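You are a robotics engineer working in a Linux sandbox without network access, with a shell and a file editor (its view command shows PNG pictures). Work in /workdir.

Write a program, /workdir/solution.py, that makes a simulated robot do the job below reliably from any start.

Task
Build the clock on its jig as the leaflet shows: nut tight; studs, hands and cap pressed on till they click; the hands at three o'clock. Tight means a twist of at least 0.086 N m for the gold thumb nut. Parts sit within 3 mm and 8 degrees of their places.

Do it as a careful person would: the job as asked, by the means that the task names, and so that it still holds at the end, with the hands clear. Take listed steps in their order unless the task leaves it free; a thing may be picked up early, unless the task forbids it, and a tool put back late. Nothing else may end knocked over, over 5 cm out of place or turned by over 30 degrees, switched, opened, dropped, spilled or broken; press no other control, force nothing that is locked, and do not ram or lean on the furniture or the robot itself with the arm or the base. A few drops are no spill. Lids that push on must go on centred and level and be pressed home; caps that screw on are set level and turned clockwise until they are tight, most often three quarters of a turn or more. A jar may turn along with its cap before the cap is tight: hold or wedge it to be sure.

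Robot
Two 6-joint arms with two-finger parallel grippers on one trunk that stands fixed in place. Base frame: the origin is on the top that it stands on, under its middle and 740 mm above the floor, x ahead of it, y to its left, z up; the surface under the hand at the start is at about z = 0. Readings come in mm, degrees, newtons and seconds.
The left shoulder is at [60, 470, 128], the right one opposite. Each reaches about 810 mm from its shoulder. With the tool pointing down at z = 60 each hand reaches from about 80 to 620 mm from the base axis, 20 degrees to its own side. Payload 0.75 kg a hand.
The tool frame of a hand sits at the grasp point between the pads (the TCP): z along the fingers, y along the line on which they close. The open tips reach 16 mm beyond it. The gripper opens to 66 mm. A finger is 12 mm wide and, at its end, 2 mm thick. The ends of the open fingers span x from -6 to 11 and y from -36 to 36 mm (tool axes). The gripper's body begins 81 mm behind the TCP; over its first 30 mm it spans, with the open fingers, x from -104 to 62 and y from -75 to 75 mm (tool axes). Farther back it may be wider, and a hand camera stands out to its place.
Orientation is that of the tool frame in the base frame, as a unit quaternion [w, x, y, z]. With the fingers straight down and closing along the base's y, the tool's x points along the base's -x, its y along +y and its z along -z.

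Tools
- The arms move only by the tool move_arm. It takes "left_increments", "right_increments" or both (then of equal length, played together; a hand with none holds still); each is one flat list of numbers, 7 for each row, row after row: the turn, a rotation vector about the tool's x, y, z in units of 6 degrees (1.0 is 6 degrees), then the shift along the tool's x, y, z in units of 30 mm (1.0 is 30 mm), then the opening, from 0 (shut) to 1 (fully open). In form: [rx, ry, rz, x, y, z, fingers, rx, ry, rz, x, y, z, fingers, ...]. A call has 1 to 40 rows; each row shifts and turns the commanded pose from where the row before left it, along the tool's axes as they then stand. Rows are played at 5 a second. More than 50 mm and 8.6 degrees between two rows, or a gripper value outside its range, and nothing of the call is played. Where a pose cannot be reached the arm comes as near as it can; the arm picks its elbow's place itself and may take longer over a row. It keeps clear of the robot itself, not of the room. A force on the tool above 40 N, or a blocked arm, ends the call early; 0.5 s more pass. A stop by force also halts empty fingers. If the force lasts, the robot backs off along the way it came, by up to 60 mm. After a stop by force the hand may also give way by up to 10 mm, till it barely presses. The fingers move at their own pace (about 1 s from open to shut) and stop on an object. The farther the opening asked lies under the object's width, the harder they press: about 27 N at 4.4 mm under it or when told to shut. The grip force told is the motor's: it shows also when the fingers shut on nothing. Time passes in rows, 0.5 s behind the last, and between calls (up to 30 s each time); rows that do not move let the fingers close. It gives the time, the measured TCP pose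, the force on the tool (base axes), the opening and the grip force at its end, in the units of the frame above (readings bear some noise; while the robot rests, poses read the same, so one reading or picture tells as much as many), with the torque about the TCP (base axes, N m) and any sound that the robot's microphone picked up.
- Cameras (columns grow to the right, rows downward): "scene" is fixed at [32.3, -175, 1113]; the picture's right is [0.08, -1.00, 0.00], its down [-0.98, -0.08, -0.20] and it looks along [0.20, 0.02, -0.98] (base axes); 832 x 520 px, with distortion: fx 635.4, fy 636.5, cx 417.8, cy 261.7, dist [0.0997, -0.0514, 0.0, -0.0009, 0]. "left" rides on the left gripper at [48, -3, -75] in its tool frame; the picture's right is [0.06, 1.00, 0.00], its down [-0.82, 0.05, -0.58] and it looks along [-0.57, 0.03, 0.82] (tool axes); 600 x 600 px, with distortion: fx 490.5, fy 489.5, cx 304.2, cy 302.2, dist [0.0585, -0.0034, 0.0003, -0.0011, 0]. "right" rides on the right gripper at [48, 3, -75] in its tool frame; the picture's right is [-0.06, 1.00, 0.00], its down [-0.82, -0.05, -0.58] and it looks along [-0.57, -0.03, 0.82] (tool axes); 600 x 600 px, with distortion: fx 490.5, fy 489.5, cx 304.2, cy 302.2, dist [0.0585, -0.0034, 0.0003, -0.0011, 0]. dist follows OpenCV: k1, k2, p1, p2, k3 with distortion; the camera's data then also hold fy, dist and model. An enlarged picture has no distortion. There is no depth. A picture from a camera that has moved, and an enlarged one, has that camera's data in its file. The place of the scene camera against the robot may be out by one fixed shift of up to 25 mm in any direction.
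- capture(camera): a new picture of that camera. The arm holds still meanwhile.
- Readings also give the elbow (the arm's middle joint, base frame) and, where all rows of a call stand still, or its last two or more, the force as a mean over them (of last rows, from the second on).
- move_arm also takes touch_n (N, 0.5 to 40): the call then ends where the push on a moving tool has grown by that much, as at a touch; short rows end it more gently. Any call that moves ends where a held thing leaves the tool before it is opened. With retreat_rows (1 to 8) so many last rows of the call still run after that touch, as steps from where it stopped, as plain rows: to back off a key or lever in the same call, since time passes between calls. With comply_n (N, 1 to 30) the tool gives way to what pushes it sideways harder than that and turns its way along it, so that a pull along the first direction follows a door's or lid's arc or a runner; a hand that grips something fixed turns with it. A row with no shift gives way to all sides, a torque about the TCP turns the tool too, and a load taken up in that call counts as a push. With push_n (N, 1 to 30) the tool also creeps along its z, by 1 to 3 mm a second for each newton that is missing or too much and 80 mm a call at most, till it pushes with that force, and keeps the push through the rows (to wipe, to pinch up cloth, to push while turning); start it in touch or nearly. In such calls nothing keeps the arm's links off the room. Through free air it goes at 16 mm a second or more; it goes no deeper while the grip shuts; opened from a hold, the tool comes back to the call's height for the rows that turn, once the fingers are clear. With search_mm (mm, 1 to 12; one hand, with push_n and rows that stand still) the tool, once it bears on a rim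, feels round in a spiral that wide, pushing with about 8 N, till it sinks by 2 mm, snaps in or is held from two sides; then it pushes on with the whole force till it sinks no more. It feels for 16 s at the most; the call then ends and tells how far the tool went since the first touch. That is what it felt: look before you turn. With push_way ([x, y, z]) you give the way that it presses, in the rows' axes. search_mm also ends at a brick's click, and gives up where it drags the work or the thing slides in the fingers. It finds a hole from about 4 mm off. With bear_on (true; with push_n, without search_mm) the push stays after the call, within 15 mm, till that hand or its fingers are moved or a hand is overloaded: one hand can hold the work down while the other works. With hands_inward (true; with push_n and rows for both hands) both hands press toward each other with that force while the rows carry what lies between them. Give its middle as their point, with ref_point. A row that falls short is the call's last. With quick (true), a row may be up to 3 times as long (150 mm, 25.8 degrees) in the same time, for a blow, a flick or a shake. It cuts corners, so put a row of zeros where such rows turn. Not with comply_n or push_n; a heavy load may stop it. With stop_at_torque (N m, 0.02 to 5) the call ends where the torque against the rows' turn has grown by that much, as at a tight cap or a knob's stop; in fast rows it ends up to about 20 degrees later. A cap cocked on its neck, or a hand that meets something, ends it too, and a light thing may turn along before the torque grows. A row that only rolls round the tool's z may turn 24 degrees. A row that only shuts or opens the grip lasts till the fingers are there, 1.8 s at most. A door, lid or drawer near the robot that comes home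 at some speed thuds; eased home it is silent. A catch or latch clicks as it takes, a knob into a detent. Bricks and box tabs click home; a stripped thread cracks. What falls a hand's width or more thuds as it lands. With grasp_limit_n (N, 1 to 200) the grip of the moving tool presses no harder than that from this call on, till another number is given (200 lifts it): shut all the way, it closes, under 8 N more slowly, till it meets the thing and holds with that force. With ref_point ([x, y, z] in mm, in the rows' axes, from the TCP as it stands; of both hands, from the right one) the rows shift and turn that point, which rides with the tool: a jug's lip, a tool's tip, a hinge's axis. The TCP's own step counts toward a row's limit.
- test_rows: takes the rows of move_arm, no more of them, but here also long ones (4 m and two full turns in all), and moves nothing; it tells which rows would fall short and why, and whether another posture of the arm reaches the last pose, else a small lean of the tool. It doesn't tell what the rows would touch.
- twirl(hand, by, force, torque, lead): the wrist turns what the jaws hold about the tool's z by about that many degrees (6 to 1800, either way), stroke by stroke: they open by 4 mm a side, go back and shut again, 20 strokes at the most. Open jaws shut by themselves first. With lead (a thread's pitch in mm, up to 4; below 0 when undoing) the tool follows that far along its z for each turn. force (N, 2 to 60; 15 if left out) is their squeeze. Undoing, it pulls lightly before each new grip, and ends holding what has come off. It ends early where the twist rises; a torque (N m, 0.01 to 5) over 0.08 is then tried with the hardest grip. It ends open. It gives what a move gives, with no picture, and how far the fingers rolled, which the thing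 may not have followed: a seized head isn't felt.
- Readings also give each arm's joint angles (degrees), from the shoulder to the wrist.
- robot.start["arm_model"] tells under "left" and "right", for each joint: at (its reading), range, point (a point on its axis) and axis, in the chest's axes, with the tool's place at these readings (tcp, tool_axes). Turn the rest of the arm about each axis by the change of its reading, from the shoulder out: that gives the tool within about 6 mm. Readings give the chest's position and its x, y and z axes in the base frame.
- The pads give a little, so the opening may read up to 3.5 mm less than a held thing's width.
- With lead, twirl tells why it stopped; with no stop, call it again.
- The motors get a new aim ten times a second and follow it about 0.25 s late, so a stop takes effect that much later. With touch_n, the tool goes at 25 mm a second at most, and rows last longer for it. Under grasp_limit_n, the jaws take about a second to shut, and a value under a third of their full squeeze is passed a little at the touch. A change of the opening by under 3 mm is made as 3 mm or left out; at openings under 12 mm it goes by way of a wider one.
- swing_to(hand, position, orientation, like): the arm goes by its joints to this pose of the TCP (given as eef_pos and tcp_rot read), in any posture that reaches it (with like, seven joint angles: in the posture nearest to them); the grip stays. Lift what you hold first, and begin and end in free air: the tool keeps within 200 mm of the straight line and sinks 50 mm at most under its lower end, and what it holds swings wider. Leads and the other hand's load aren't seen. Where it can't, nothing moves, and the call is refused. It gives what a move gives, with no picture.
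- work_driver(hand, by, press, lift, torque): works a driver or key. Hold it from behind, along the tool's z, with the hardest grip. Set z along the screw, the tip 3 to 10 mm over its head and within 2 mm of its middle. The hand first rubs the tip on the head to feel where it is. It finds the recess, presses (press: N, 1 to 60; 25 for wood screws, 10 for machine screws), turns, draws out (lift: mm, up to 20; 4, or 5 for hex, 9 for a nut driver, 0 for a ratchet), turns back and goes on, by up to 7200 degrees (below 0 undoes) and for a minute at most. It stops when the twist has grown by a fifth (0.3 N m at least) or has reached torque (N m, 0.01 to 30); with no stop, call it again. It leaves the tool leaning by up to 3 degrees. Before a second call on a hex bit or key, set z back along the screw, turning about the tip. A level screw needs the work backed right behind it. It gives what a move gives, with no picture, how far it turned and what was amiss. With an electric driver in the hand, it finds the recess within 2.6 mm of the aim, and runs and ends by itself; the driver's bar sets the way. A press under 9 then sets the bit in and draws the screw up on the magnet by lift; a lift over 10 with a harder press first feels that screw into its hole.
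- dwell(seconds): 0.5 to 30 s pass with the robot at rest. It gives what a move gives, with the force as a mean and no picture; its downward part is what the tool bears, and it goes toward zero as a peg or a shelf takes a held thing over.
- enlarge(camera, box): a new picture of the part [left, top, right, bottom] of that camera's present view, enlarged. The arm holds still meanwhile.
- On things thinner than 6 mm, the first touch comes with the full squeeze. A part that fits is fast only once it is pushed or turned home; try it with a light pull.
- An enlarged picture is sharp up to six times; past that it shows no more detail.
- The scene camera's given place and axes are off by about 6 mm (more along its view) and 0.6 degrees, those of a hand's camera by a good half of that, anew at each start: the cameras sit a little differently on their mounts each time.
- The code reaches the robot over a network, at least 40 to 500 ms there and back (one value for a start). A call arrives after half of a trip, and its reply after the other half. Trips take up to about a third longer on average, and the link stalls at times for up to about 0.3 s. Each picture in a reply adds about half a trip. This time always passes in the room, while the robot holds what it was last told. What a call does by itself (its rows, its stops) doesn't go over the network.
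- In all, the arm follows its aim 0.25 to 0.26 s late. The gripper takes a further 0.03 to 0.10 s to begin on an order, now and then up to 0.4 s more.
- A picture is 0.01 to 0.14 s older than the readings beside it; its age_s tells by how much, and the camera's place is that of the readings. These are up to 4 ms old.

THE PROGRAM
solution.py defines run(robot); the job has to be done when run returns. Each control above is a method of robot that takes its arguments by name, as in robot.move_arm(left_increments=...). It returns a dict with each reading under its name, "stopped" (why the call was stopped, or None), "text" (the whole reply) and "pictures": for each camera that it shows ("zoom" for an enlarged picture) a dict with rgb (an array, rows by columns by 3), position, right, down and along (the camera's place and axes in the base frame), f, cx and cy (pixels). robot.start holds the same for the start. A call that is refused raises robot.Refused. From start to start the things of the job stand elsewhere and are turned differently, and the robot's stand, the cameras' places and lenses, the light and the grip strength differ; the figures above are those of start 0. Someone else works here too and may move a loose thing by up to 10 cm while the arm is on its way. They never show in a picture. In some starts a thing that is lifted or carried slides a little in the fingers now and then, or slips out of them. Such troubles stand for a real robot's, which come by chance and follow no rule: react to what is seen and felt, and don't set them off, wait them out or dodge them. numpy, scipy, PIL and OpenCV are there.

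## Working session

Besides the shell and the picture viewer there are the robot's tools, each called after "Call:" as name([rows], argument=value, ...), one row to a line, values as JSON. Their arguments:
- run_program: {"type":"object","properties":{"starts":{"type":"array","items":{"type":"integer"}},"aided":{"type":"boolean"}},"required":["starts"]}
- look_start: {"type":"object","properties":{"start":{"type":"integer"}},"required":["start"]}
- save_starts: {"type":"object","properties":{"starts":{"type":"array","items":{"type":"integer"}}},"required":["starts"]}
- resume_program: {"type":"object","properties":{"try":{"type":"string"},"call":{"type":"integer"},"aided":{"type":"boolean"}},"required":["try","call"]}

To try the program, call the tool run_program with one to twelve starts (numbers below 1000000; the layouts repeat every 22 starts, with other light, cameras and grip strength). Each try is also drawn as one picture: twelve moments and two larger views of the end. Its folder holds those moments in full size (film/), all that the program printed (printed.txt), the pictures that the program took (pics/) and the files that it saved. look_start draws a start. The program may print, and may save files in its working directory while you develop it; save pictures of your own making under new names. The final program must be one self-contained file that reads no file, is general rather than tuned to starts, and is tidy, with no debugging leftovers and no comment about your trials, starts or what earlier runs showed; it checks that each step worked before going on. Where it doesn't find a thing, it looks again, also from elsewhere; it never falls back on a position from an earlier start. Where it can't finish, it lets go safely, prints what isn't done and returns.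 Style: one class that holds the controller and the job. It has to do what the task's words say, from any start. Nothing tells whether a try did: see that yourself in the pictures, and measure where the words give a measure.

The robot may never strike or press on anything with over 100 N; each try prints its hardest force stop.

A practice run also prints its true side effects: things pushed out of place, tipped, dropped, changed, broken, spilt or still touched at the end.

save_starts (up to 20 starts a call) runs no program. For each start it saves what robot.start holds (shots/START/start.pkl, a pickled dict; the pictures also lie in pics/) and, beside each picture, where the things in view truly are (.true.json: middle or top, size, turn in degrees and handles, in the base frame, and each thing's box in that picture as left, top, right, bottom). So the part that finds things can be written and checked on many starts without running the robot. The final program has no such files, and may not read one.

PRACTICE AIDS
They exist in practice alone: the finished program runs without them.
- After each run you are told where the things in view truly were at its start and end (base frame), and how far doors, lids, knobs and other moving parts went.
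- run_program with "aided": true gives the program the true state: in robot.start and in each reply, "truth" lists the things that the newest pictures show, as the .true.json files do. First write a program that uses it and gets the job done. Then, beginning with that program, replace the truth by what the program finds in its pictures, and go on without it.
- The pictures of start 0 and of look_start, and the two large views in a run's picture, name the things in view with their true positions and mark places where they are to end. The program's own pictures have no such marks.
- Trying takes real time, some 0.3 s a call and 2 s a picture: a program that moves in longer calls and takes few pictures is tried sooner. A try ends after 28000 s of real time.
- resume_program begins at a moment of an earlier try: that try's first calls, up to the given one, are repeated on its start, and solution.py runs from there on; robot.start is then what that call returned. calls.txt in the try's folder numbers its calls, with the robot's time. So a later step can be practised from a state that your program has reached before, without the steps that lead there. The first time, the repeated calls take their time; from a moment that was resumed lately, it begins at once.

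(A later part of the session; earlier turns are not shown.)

View /workdir/v/m0.png

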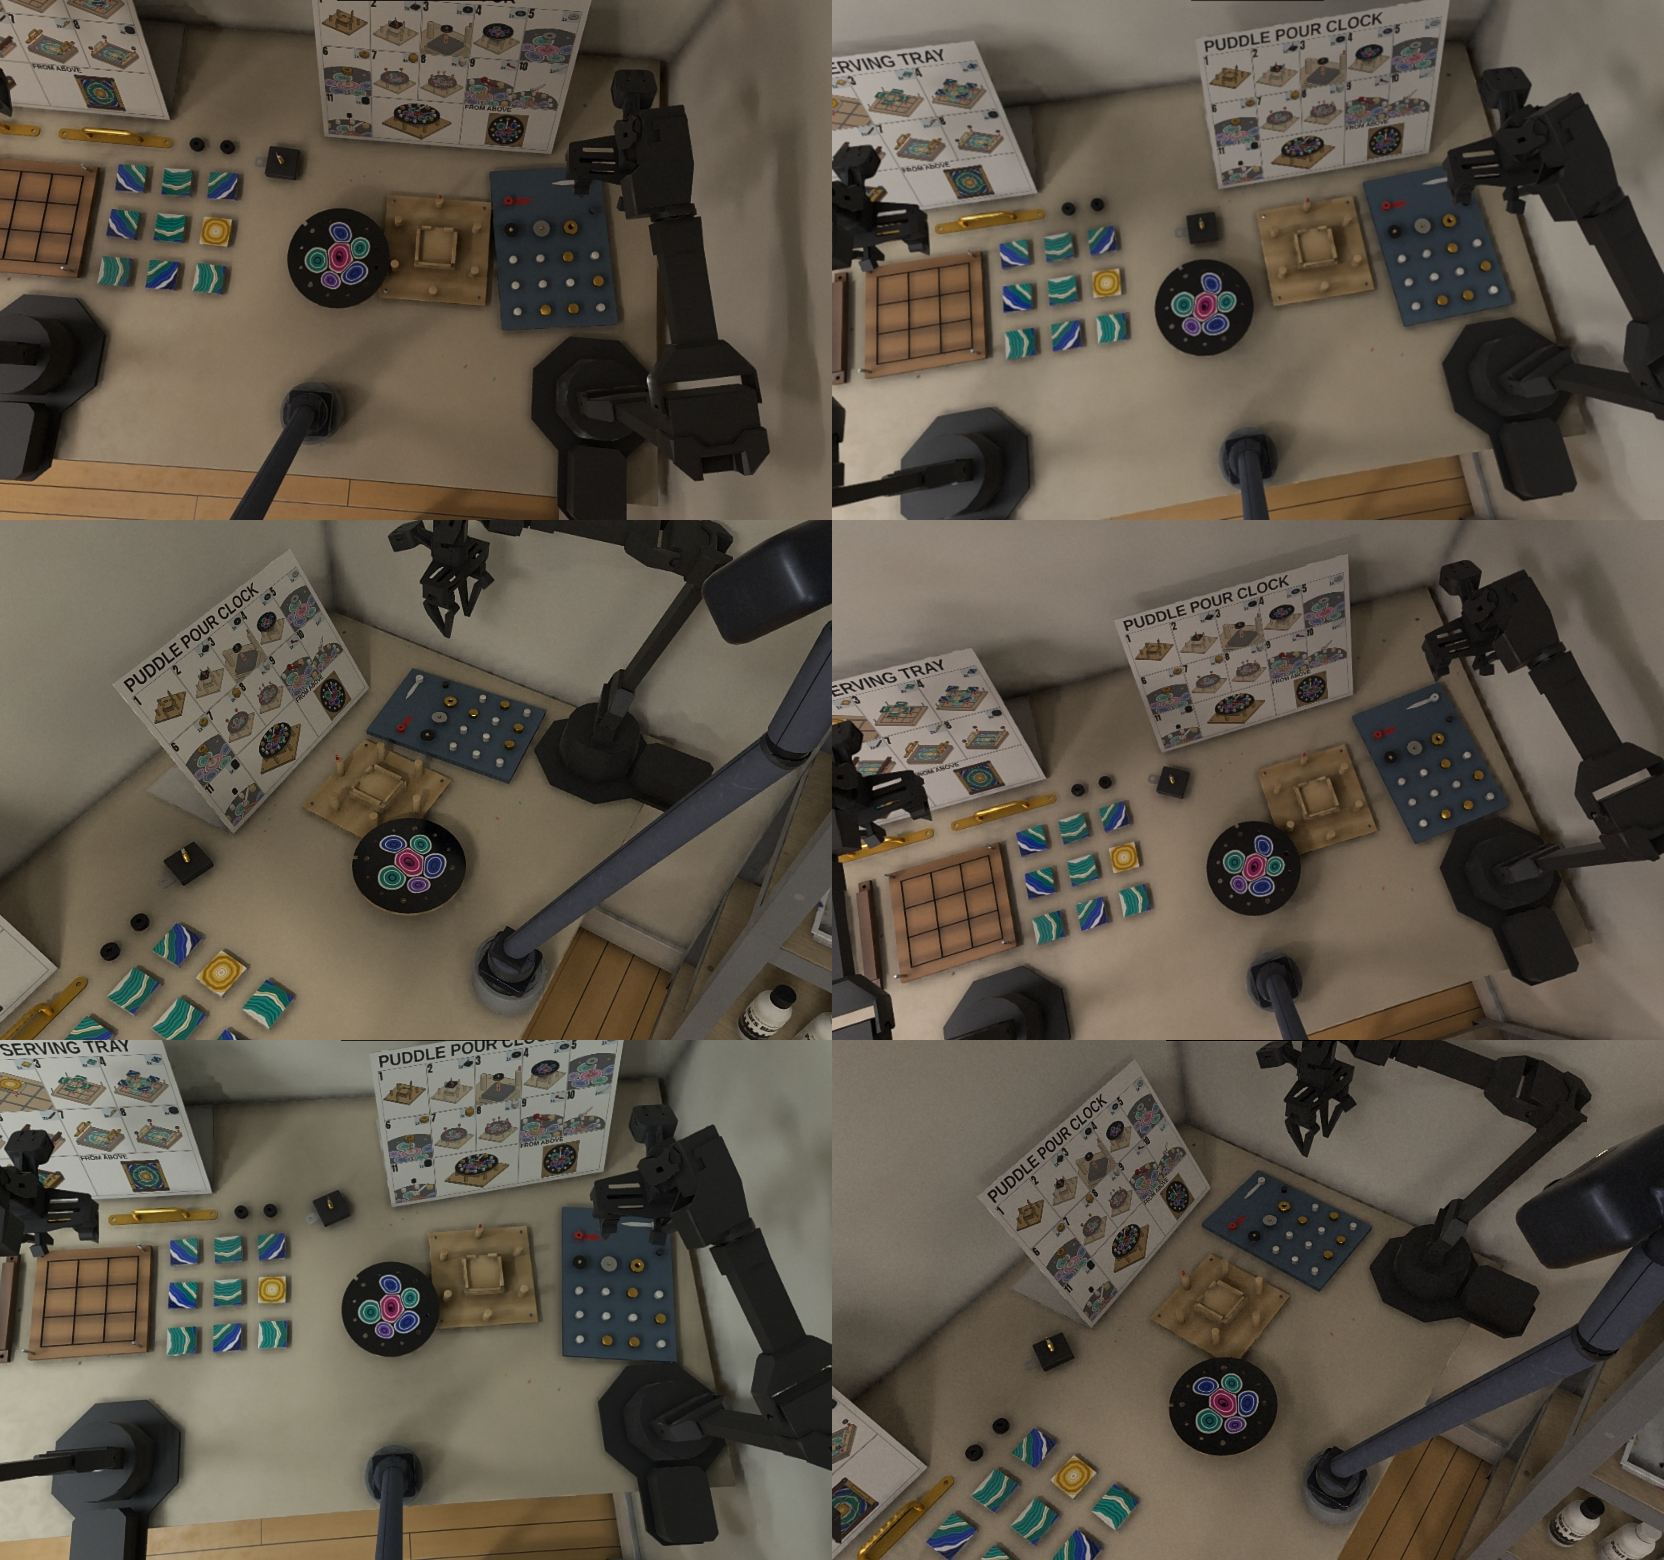

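View /workdir/v/m1.png

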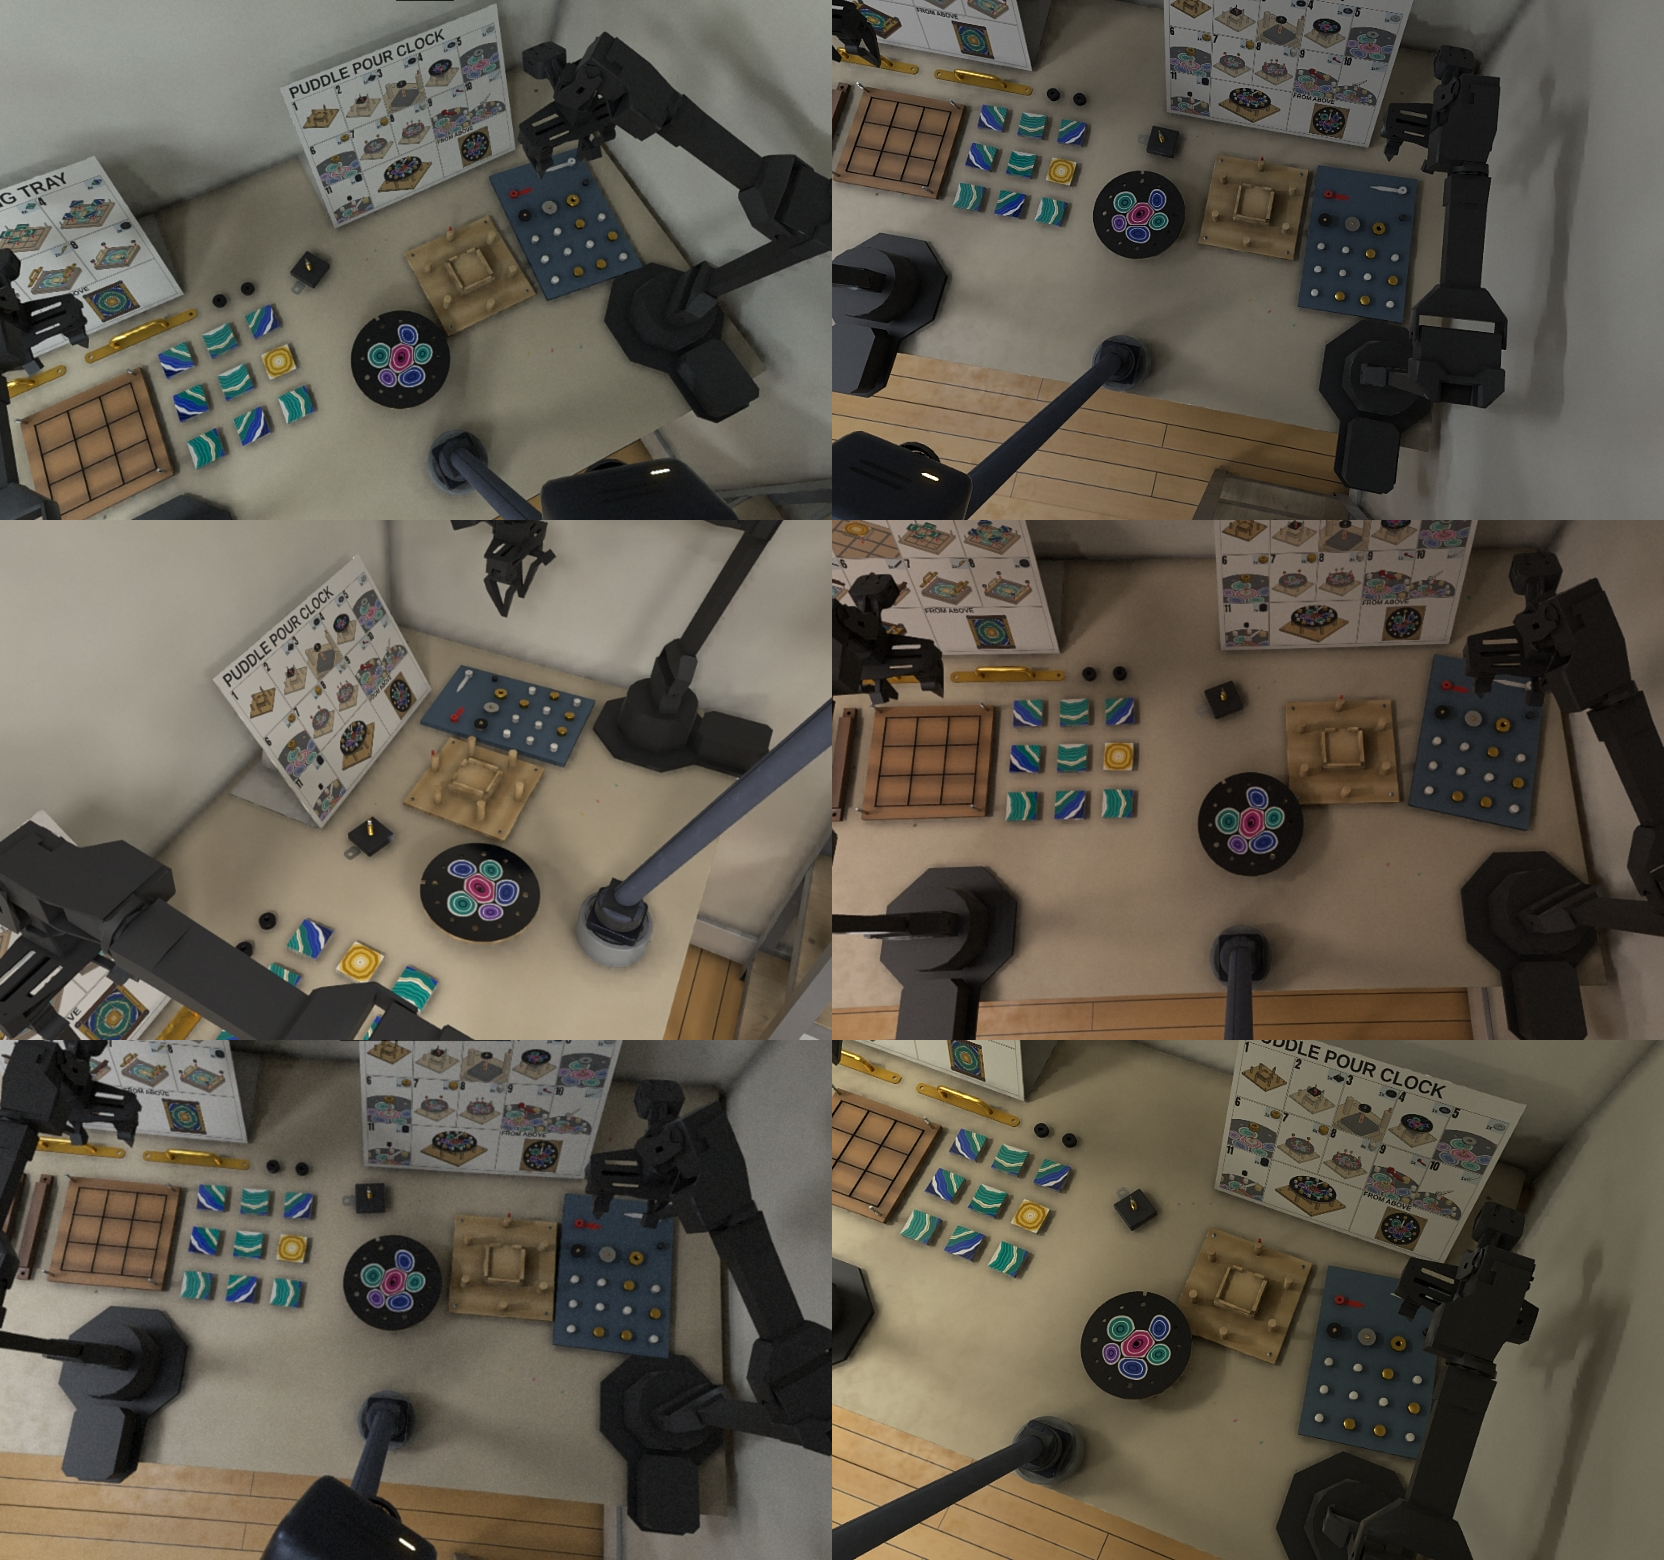

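View /workdir/v/m2.png

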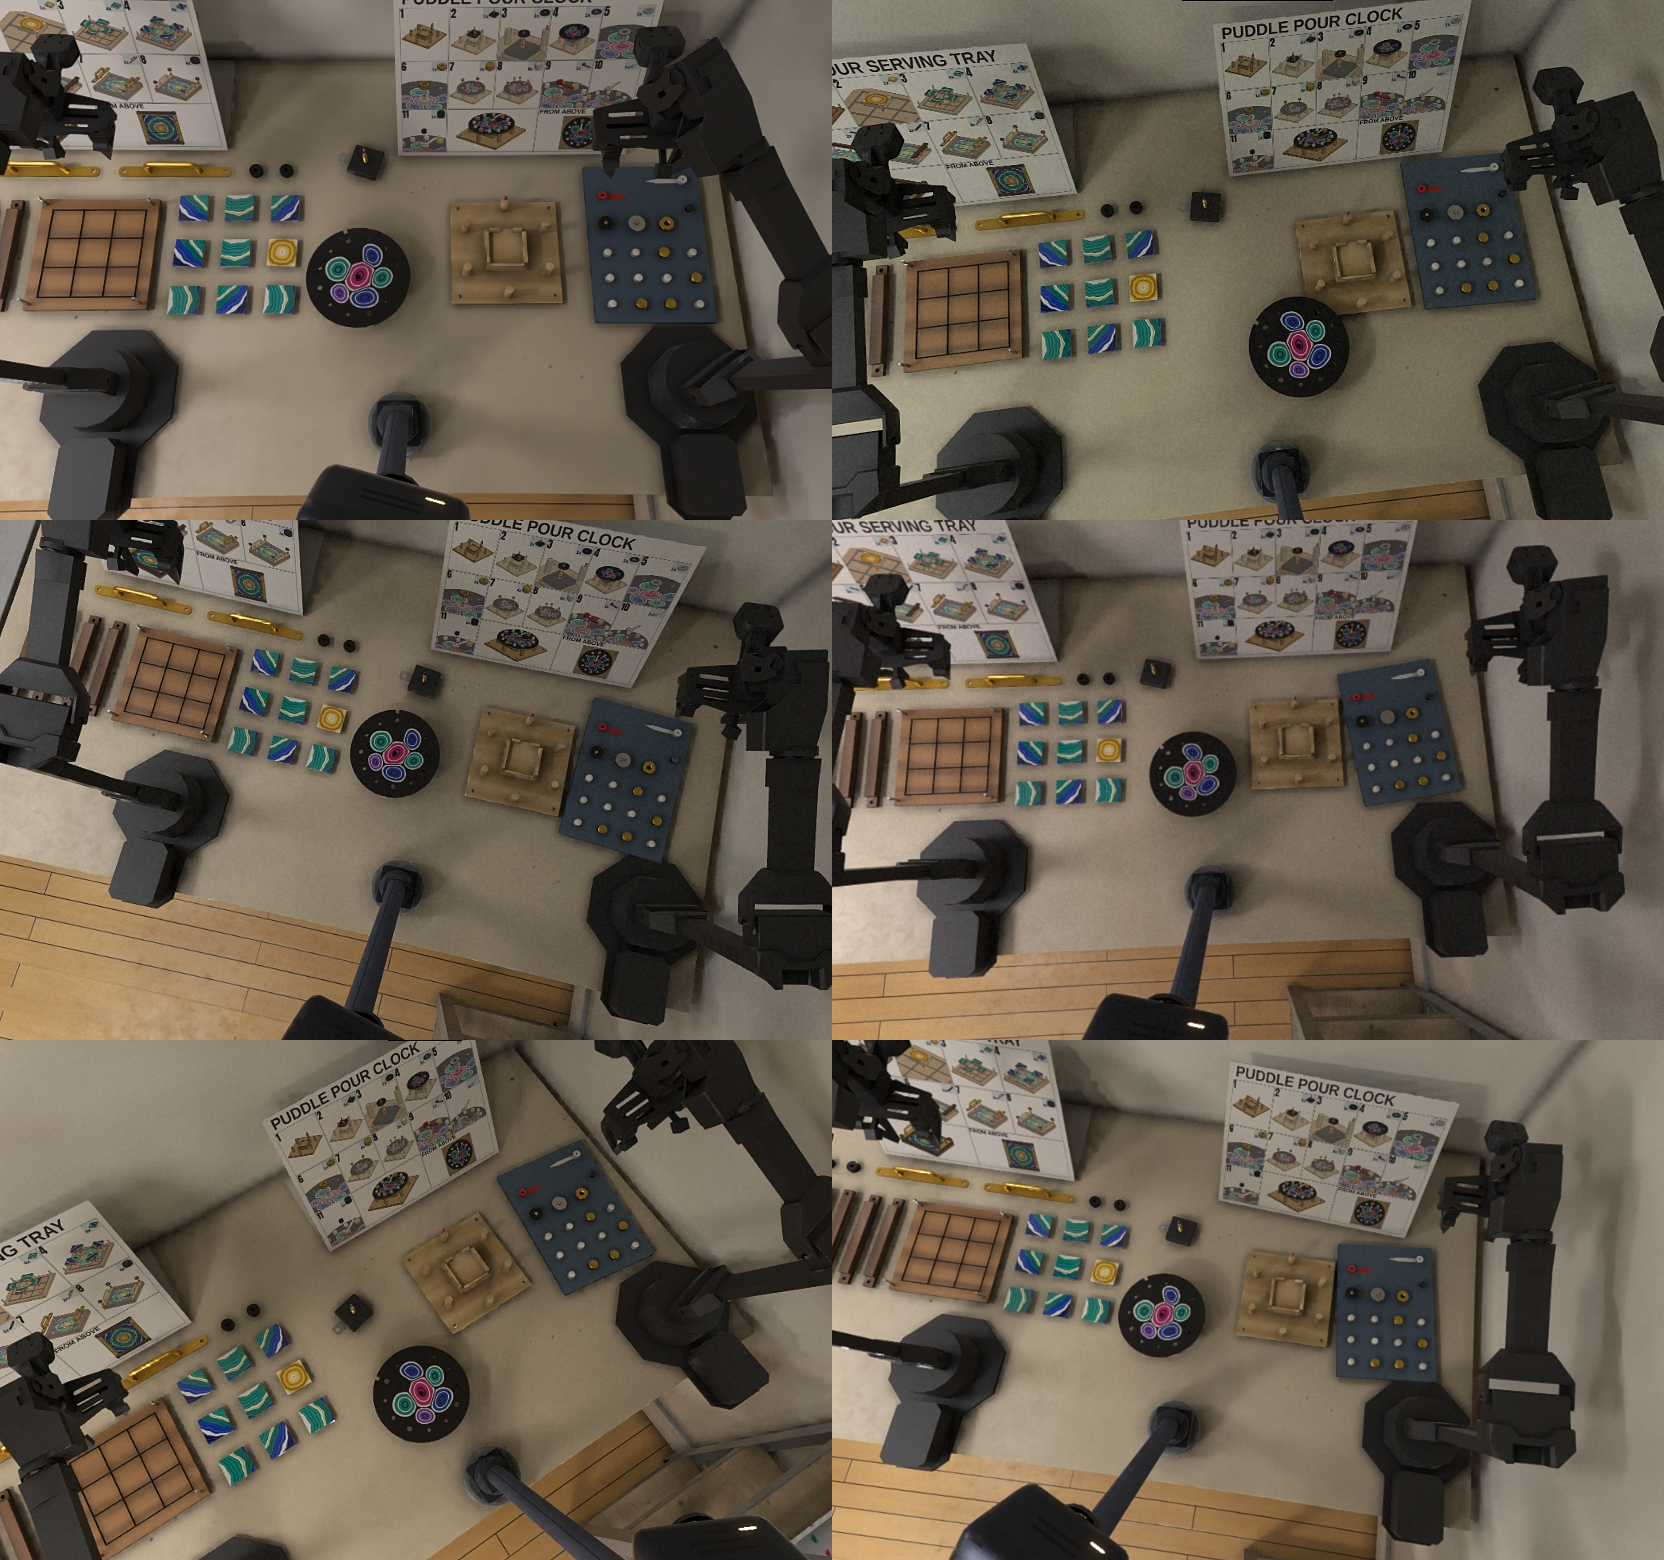

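View /workdir/v/m3.png

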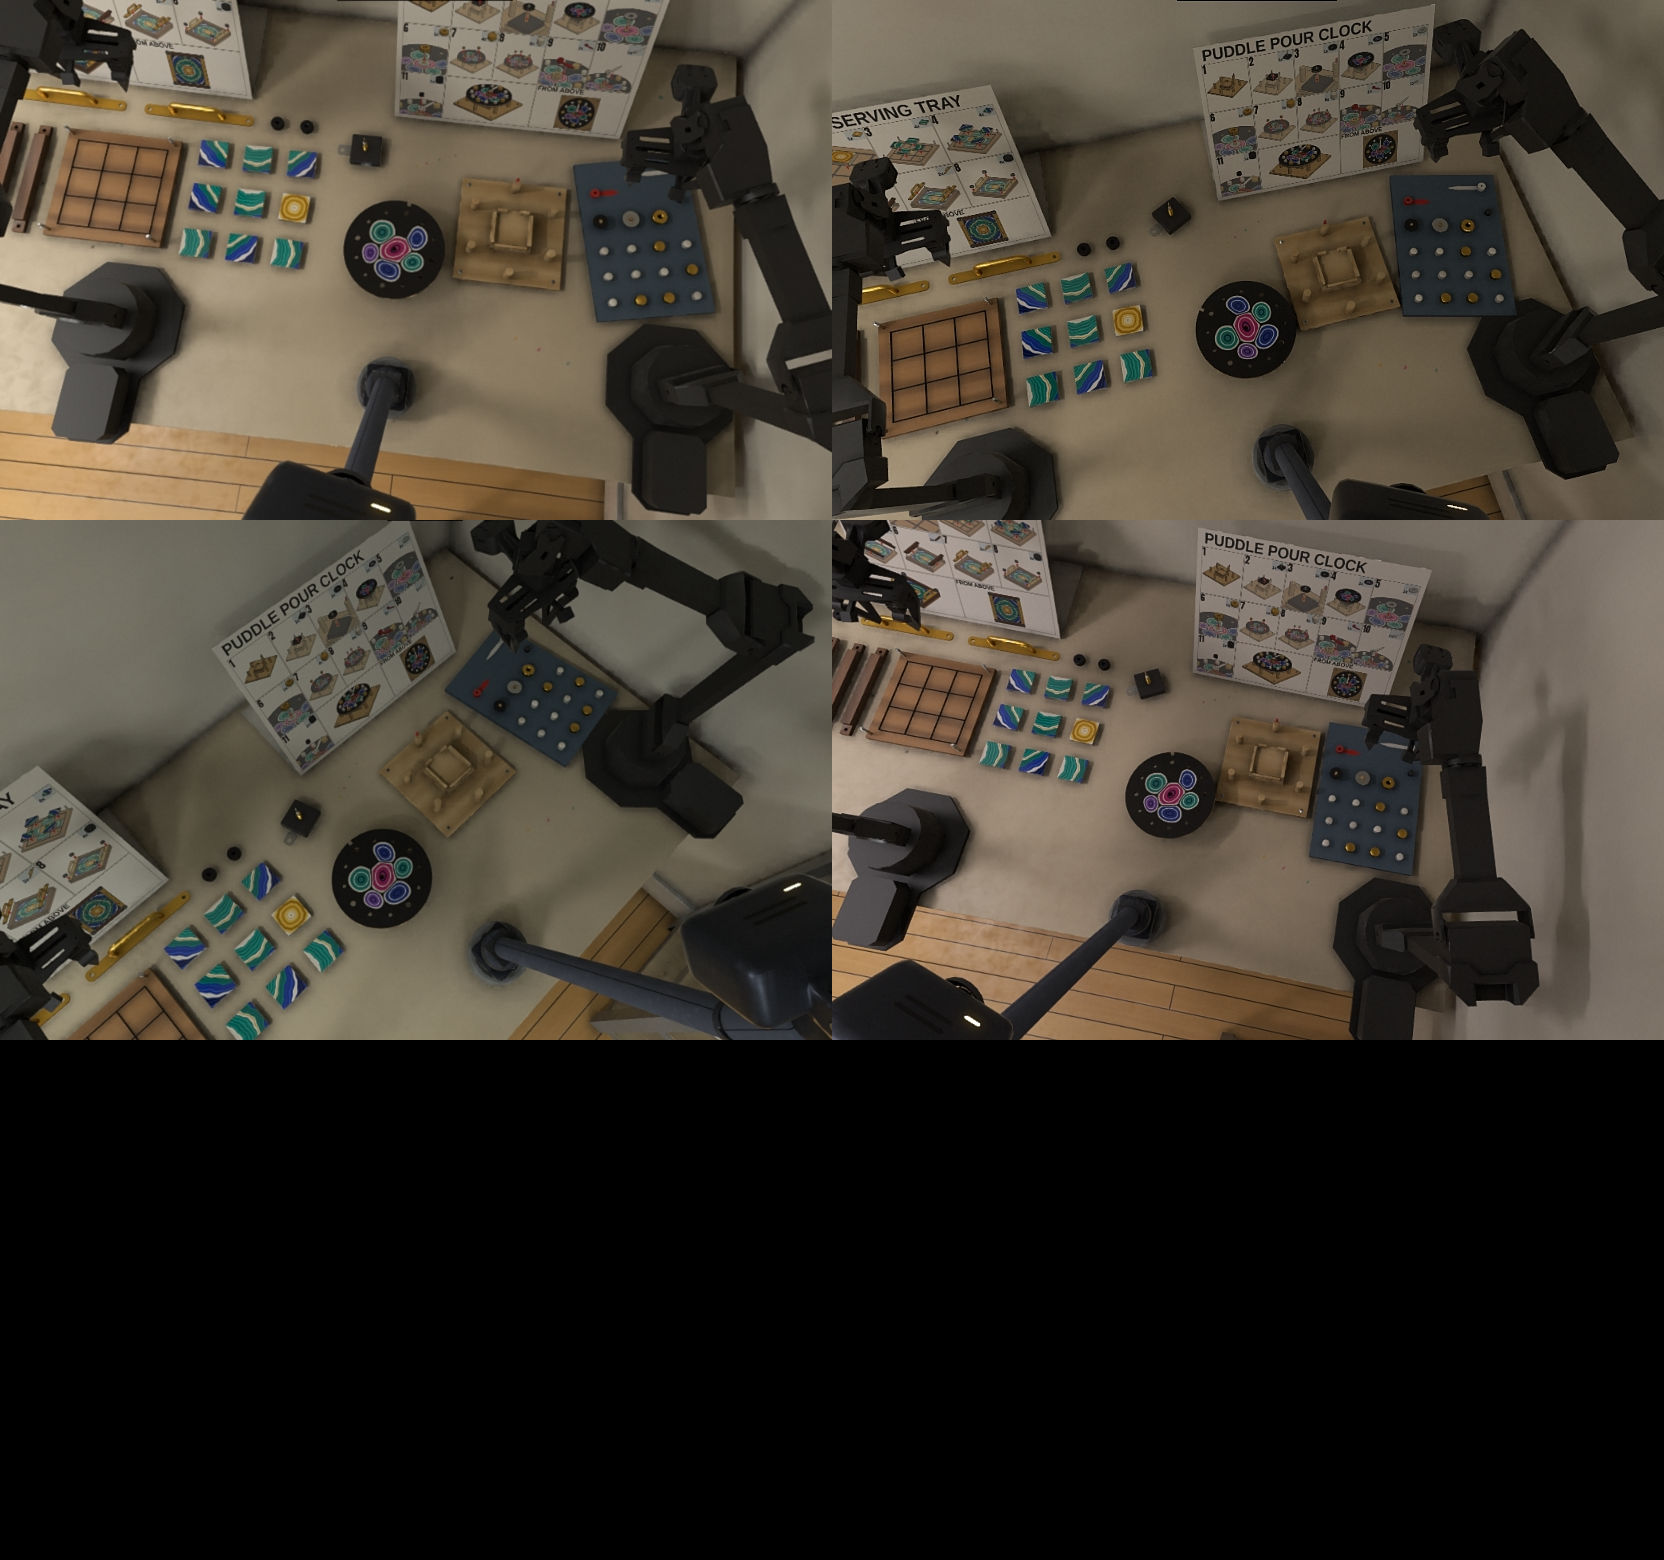

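```bash
cd /workdir; python3 -c "
import json,pickle
for n in range(22):
    t=json.load(open(f'shots/{n}/pics/000_scene.true.json'))['things']
    s=pickle.load(open(f'shots/{n}/start.pkl','rb'))
    o=[]
    for a in t:
        if 'stud' not in a['name'] and 'washer' not in a['name']: o.append('%s %s %d'%(a['name'][-6:],[int(x) for x in a['centre']],a['yaw']))
    print(n,len(t),' | '.join(o), s['pictures']['scene']['position'], s['pictures']['scene']['f'], s['pictures']['right']['f'], s['chest position'])
print(set(a['name'] for n in range(22) for a in json.load(open(f'shots/{n}/pics/000_scene.true.json'))['things']))
"
cat > solution.py <<'E'
def run(robot):
    for b in [[360,35,490,110],[470,10,620,100],[365,85,500,150],[480,65,610,135],[375,125,500,190],[490,110,610,175],[420,190,550,310],[530,160,690,330],[315,250,430,360],[335,200,400,255],[540,170,640,245]]:
        r=robot.enlarge(camera='scene',box=b)
        print(r['text'], {k:(v if k!='rgb' else v.shape) for k,v in r['pictures']['zoom'].items()})
    print(robot.start.get('truth'))
    print([a for a in dir(robot) if not a.startswith('_')])
E
```

```text
0 16 vement [436, 119, 30] -3 | d dial [261, -19, 43] -41 | mb nut [354, -421, 16] 98 [  32.3 -175.  1113. ] 635.4 490.5 [-0.1, -0.2, 127.9]
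1 16 vement [426, 31, 30] -1 | d dial [265, 35, 43] -68 | mb nut [358, -444, 16] 93 [   3.2   11.  1138.6] 622.0 490.5 [0.1, -0.2, 128.2]
2 16 vement [524, 109, 30] -15 | d dial [208, -68, 43] -65 | mb nut [353, -445, 16] 96 [-114.4  446.2  946. ] 685.8 490.5 [-0.0, 0.1, 128.1]
3 16 vement [424, 90, 30] -31 | d dial [201, -24, 43] -85 | mb nut [344, -459, 16] 95 [  29.    33.8 1146.7] 575.9 490.5 [0.1, 0.1, 128.0]
4 16 vement [499, 105, 30] 22 | d dial [288, -10, 43] -46 | mb nut [345, -471, 16] 83 [   9.3  -26.7 1149.6] 633.2 490.5 [0.1, 0.0, 127.9]
5 16 vement [544, 72, 30] -26 | d dial [214, -8, 43] -55 | mb nut [384, -463, 16] 88 [-100.1  378.2  993.2] 636.9 490.5 [-0.0, -0.0, 128.0]
6 16 vement [434, 100, 30] 31 | d dial [197, 11, 43] -86 | mb nut [342, -446, 16] 84 [ -62.9  125.9 1119.2] 605.3 490.5 [-0.0, 0.2, 128.3]
7 16 vement [448, 35, 30] -2 | d dial [280, 27, 43] -81 | mb nut [343, -433, 16] 91 [  19.7 -238.3 1106.3] 575.5 490.5 [0.1, -0.0, 128.0]
8 16 vement [407, 14, 30] -19 | d dial [190, 42, 43] -72 | mb nut [355, -431, 16] 92 [-23.6 622.7 890.2] 685.8 490.5 [-0.1, -0.0, 128.0]
9 16 vement [446, 34, 30] 21 | d dial [214, -21, 43] -59 | mb nut [384, -467, 16] 76 [  -3.4  -17.5 1147.2] 671.8 490.5 [0.1, 0.0, 128.0]
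10 16 vement [408, 87, 30] 7 | d dial [241, 14, 43] -66 | mb nut [331, -422, 16] 88 [ -47.1  -46.7 1126.7] 634.0 490.5 [-0.1, -0.1, 128.0]
11 16 vement [432, 55, 30] -33 | d dial [198, -64, 43] -75 | mb nut [356, -457, 16] 99 [  18.9 -298.  1091.3] 657.9 490.5 [0.2, -0.0, 128.0]
12 16 vement [477, 77, 30] -18 | d dial [242, 70, 43] -74 | mb nut [344, -467, 16] 90 [ -74.5  -36.6 1124.7] 663.3 490.5 [0.1, 0.1, 128.0]
13 16 vement [495, 90, 30] -10 | d dial [202, -60, 43] -36 | mb nut [417, -441, 16] 89 [  62.8   27.4 1146.3] 625.7 490.5 [0.1, 0.0, 127.8]
14 16 vement [419, 54, 30] -8 | d dial [249, 63, 43] -80 | mb nut [337, -432, 16] 86 [  24.2  -45.3 1145.8] 568.8 490.5 [-0.1, -0.1, 128.1]
15 16 vement [468, 122, 30] -15 | d dial [234, 29, 43] -42 | mb nut [350, -429, 16] 97 [   8.1  -98.  1118.1] 539.8 490.5 [0.1, -0.1, 128.0]
16 16 vement [393, 60, 30] 13 | d dial [187, 26, 43] -51 | mb nut [357, -476, 16] 83 [  26.3  107.4 1149.7] 607.6 490.5 [-0.2, 0.0, 128.1]
17 16 vement [418, 77, 30] -9 | d dial [215, 63, 43] -56 | mb nut [333, -424, 16] 95 [ -27.9 -161.1 1104.7] 532.4 490.5 [-0.1, -0.0, 127.9]
18 16 vement [424, 107, 30] 1 | d dial [234, 17, 43] -101 | mb nut [354, -443, 16] 102 [ -26.   -55.3 1112.8] 635.9 490.5 [0.2, -0.0, 128.0]
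19 16 vement [481, 102, 30] 28 | d dial [221, 7, 43] -38 | mb nut [323, -451, 16] 76 [ -83.1   62.9 1117.2] 631.0 490.5 [0.1, 0.2, 128.1]
20 16 vement [420, 93, 30] 19 | d dial [228, 53, 43] -91 | mb nut [337, -462, 16] 99 [-6.0000e-01  1.9830e+02  1.1069e+03] 607.1 490.5 [-0.1, 0.1, 127.9]
21 16 vement [475, 113, 30] 29 | d dial [239, -7, 43] -79 | mb nut [354, -429, 16] 91 [ -37.8 -212.2 1093. ] 553.1 490.5 [-0.1, -0.1, 128.0]
{'poured dial', 'steel washer', 'gold stud', 'gold thumb nut', 'clock movement', 'pearl stud', 'rubber washer'}
```

Call:
run_program(starts=[1], aided=true)

```text
start 1: the program ran to its end; ended at 1 s after 11 calls; force stops 0; side effects: none; picture: runs/003_start1/film.png
truly, at the start (base frame, mm): clock movement middle [426.0, 31.0, 30.0], turned -1.0 degrees; poured dial middle [265.0, 35.0, 43.0], turned -68.0 degrees; rubber washer middle [353.0, -338.0, 22.0], turned 93.0 degrees; steel washer middle [356.0, -392.0, 21.0], turned 93.0 degrees; gold thumb nut middle [358.0, -444.0, 16.0], turned 93.0 degrees; gold stud middle [261.0, -486.0, 14.0], turned 93.0 degrees; gold stud middle [305.0, -436.0, 14.0], turned 93.0 degrees; gold stud middle [211.0, -392.0, 14.0], turned 93.0 degrees; gold stud middle [213.0, -440.0, 14.0], turned 93.0 degrees; pearl stud middle [209.0, -344.0, 14.0], turned 93.0 degrees; pearl stud middle [257.0, -390.0, 14.0], turned 93.0 degrees; pearl stud middle [215.0, -488.0, 14.0], turned 93.0 degrees; pearl stud middle [300.0, -340.0, 14.0], turned 93.0 degrees; pearl stud middle [259.0, -438.0, 14.0], turned 93.0 degrees; pearl stud middle [307.0, -484.0, 14.0], turned 93.0 degrees; pearl stud middle [303.0, -388.0, 14.0], turned 93.0 degrees
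truly, at the end (base frame, mm): clock movement middle [426.0, 31.0, 30.0], turned -1.0 degrees; poured dial middle [265.0, 35.0, 43.0], turned -68.0 degrees; rubber washer middle [353.0, -338.0, 22.0], turned 93.0 degrees; steel washer middle [356.0, -392.0, 21.0], turned 93.0 degrees; gold thumb nut middle [358.0, -444.0, 16.0], turned 93.0 degrees; gold stud middle [261.0, -486.0, 14.0], turned 93.0 degrees; gold stud middle [305.0, -436.0, 14.0], turned 93.0 degrees; gold stud middle [211.0, -392.0, 14.0], turned 93.0 degrees; gold stud middle [213.0, -440.0, 14.0], turned 93.0 degrees; pearl stud middle [209.0, -344.0, 14.0], turned 93.0 degrees; pearl stud middle [257.0, -390.0, 14.0], turned 93.0 degrees; pearl stud middle [215.0, -488.0, 14.0], turned 93.0 degrees; pearl stud middle [300.0, -340.0, 14.0], turned 93.0 degrees; pearl stud middle [259.0, -438.0, 14.0], turned 93.0 degrees; pearl stud middle [307.0, -484.0, 14.0], turned 93.0 degrees; pearl stud middle [303.0, -388.0, 14.0], turned 93.0 degrees
it has an f, cx and cy of its own {'position': array([   3.2,   11. , 1138.6]), 'right': array([-0.1638, -0.9865,  0.    ]), 'down': array([-0.9447,  0.1568, -0.288 ]), 'along': array([ 0.2841, -0.0472, -0.9576]), 'f': 4324.3, 'cx': -770.9, 'cy': 633.0, 'age_s': 0.044, 'rgb': (518, 832, 3)}
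[{'name': 'clock movement', 'centre': [426.0, 31.0, 30.0], 'size': [56.0, 82.0, 61.0], 'yaw': -1.0, 'tilt': 0, 'foot_top_z': [0.0, 61.0]}, {'name': 'poured dial', 'centre': [265.0, 35.0, 43.0], 'size': [176.0, 176.0, 6.0], 'yaw': -68.0, 'tilt': 0, 'foot_top_z': [40.0, 46.0]}, {'name': 'rubber washer', 'centre': [353.0, -338.0, 22.0], 'size': [26.0, 26.0, 4.0], 'yaw': 93.0, 'tilt': 0, 'foot_top_z': [20.0, 24.0]}, {'name': 'steel washer', 'centre': [356.0, -392.0, 21.0], 'size': [29.0, 29.0, 2.0], 'yaw': 93.0, 'tilt': 0, 'foot_top_z': [20.0, 22.0]}, {'name': 'gold thumb nut', 'centre': [358.0, -444.0, 16.0], 'size': [24.0, 24.0, 10.0], 'yaw': 93.0, 'tilt': 0, 'foot_top_z': [11.0, 21.0]}, {'name': 'gold stud', 'centre': [261.0, -486.0, 14.0], 'size': [18.0, 18.0, 17.0], 'yaw': 93.0, 'tilt': 0, 'foot_top_z': [6.0, 23.0]}, {'name': 'gold stud', 'centre': [305.0, -436.0, 14.0], 'size': [18.0, 18.0, 17.0], 'yaw': 93.0, 'tilt': 0, 'foot_top_z': [6.0, 23.0]}, {'name': 'gold stud', 'centre': [211.0, -392.0, 14.0], 'size': [18.0, 18.0, 17.0], 'yaw': 93.0, 'tilt': 0, 'foot_top_z': [6.0, 23.0]}, {'name': 'gold stud', 'centre': [213.0, -440.0, 14.0], 'size': [18.0, 18.0, 17.0], 'yaw': 93.0, 'tilt': 0, 'foot_top_z': [6.0, 23.0]}, {'name': 'pearl stud', 'centre': [209.0, -344.0, 14.0], 'size': [13.0, 13.0, 17.0], 'yaw': 93.0, 'tilt': 0, 'foot_top_z': [6.0, 23.0]}, {'name': 'pearl stud', 'centre': [257.0, -390.0, 14.0], 'size': [13.0, 13.0, 17.0], 'yaw': 93.0, 'tilt': 0, 'foot_top_z': [6.0, 23.0]}, {'name': 'pearl stud', 'centre': [215.0, -488.0, 14.0], 'size': [13.0, 13.0, 17.0], 'yaw': 93.0, 'tilt': 0, 'foot_top_z': [6.0, 23.0]}, {'name': 'pearl stud', 'centre': [300.0, -340.0, 14.0], 'size': [13.0, 13.0, 17.0], 'yaw': 93.0, 'tilt': 0, 'foot_top_z': [6.0, 23.0]}, {'name': 'pearl stud',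 'centre': [259.0, -438.0, 14.0], 'size': [13.0, 13.0, 17.0], 'yaw': 93.0, 'tilt': 0, 'foot_top_z': [6.0, 23.0]}, {'name': 'pearl stud', 'centre': [307.0, -484.0, 14.0], 'size': [13.0, 13.0, 17.0], 'yaw': 93.0, 'tilt': 0, 'foot_top_z': [6.0, 23.0]}, {'name': 'pearl stud', 'centre': [303.0, -388.0, 14.0], 'size': [13.0, 13.0, 17.0], 'yaw': 93.0, 'tilt': 0, 'foot_top_z': [6.0, 23.0]}]
['Refused', 'start']
```

```bash
cd /workdir; ls -R runs/003_start1 | head -60; cat runs/003_start1/calls.txt; head -c 1500 runs/003_start1/printed.txt
cat > mont.py <<'E'
import sys
from PIL import Image, ImageDraw
def mont(out,files,cols=2,w=800):
    ims=[Image.open(f).convert('RGB') for f in files]
    ims=[im.resize((w,int(im.height*w/im.width)),Image.LANCZOS) for im in ims]
    h=max(i.height for i in ims)
    W=Image.new('RGB',(cols*w,h*((len(ims)+cols-1)//cols)))
    for i,im in enumerate(ims):
        ImageDraw.Draw(im).text((4,4),files[i].split('/')[-1],fill=(255,255,0))
        W.paste(im,((i%cols)*w,(i//cols)*h))
    W.save(out)
if __name__=='__main__':
    mont(sys.argv[1],sys.argv[4:],int(sys.argv[2]),int(sys.argv[3]))
E
python3 mont.py v/a.png 2 800 $(ls runs/003_start1/pics/*zoom*.png | head -6); python3 mont.py v/b.png 3 600 $(ls runs/003_start1/pics/*zoom*.png | tail -5)
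```

```text
runs/003_start1:
calls.txt
film
film.png
pics
printed.txt
solution.py

runs/003_start1/film:
00_0s.png
01_0s.png
02_0s.png
03_0s.png
04_0s.png
05_0s.png
06_1s.png
07_1s.png
08_1s.png
09_1s.png
10_1s.png
11_1s.png

runs/003_start1/pics:
000_left.json
000_left.png
000_right.json
000_right.png
000_scene.json
000_scene.png
001_zoom.json
001_zoom.png
002_zoom.json
002_zoom.png
003_zoom.json
003_zoom.png
004_zoom.json
004_zoom.png
005_zoom.json
005_zoom.png
006_zoom.json
006_zoom.png
007_zoom.json
007_zoom.png
008_zoom.json
008_zoom.png
009_zoom.json
009_zoom.png
010_zoom.json
010_zoom.png
011_zoom.json
011_zoom.png
1 0.1 s enlarge
2 0.2 s enlarge
3 0.3 s enlarge
4 0.5 s enlarge
5 0.6 s enlarge
6 0.8 s enlarge
7 0.9 s enlarge
8 1.0 s enlarge
9 1.1 s enlarge
10 1.2 s enlarge
11 1.4 s enlarge
6.44 times; it has an f, cx and cy of its own {'position': array([   3.2,   11. , 1138.6]), 'right': array([-0.1638, -0.9865,  0.    ]), 'down': array([-0.9447,  0.1568, -0.288 ]), 'along': array([ 0.2841, -0.0472, -0.9576]), 'f': 4007.3, 'cx': 369.4, 'cy': 1463.9, 'age_s': 0.036, 'rgb': (518, 832, 3)}
5.63 times; it has an f, cx and cy of its own {'position': array([   3.2,   11. , 1138.6]), 'right': array([-0.1638, -0.9865,  0.    ]), 'down': array([-0.9447,  0.1568, -0.288 ]), 'along': array([ 0.2841, -0.0472, -0.9576]), 'f': 3501.8, 'cx': -290.4, 'cy': 1403.7, 'age_s': 0.022, 'rgb': (518, 832, 3)}
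6.19 times; it has an f, cx and cy of its own {'position': array([   3.2,   11. , 1138.6]), 'right': array([-0.1638, -0.9865,  0.    ]), 'down': array([-0.9447,  0.1568, -0.288 ]), 'along': array([ 0.2841, -0.0472, -0.9576]), 'f': 3848.9, 'cx': 325.3, 'cy': 1144.1, 'age_s': 0.018, 'rgb': (518, 832, 3)}
6.48 times; it has an f, cx and cy of its own {'position': array([   3.2,   11. , 1138.6]), 'right': array([-0.1638, -0.9865,  0.    ]), 'down': array([-0.9447,  0.1568, -0.288 ]), 'along': array([ 0.2841, -0.0472, -0.9576]), 'f': 4032.0, 'cx': -399.6, 'cy': 1294.5, 'age_s': 0.048, 'rgb': (518, 832, 3)}
6.67 times; it has an f, cx and cy of its own {'position': array([   3.2,   11. , 1138.6]), 'right': array([-0.1638, -0.9865,  0.    ]), 'down': array([-0.9447,  0.1568, -0.288 ]), 'along': array([ 0.2841, -0.0472, -0.9576]), 'f': 4150.0, 'cx': 284.6, 'cy': 950.3, 'age_s': 0.044, '
```

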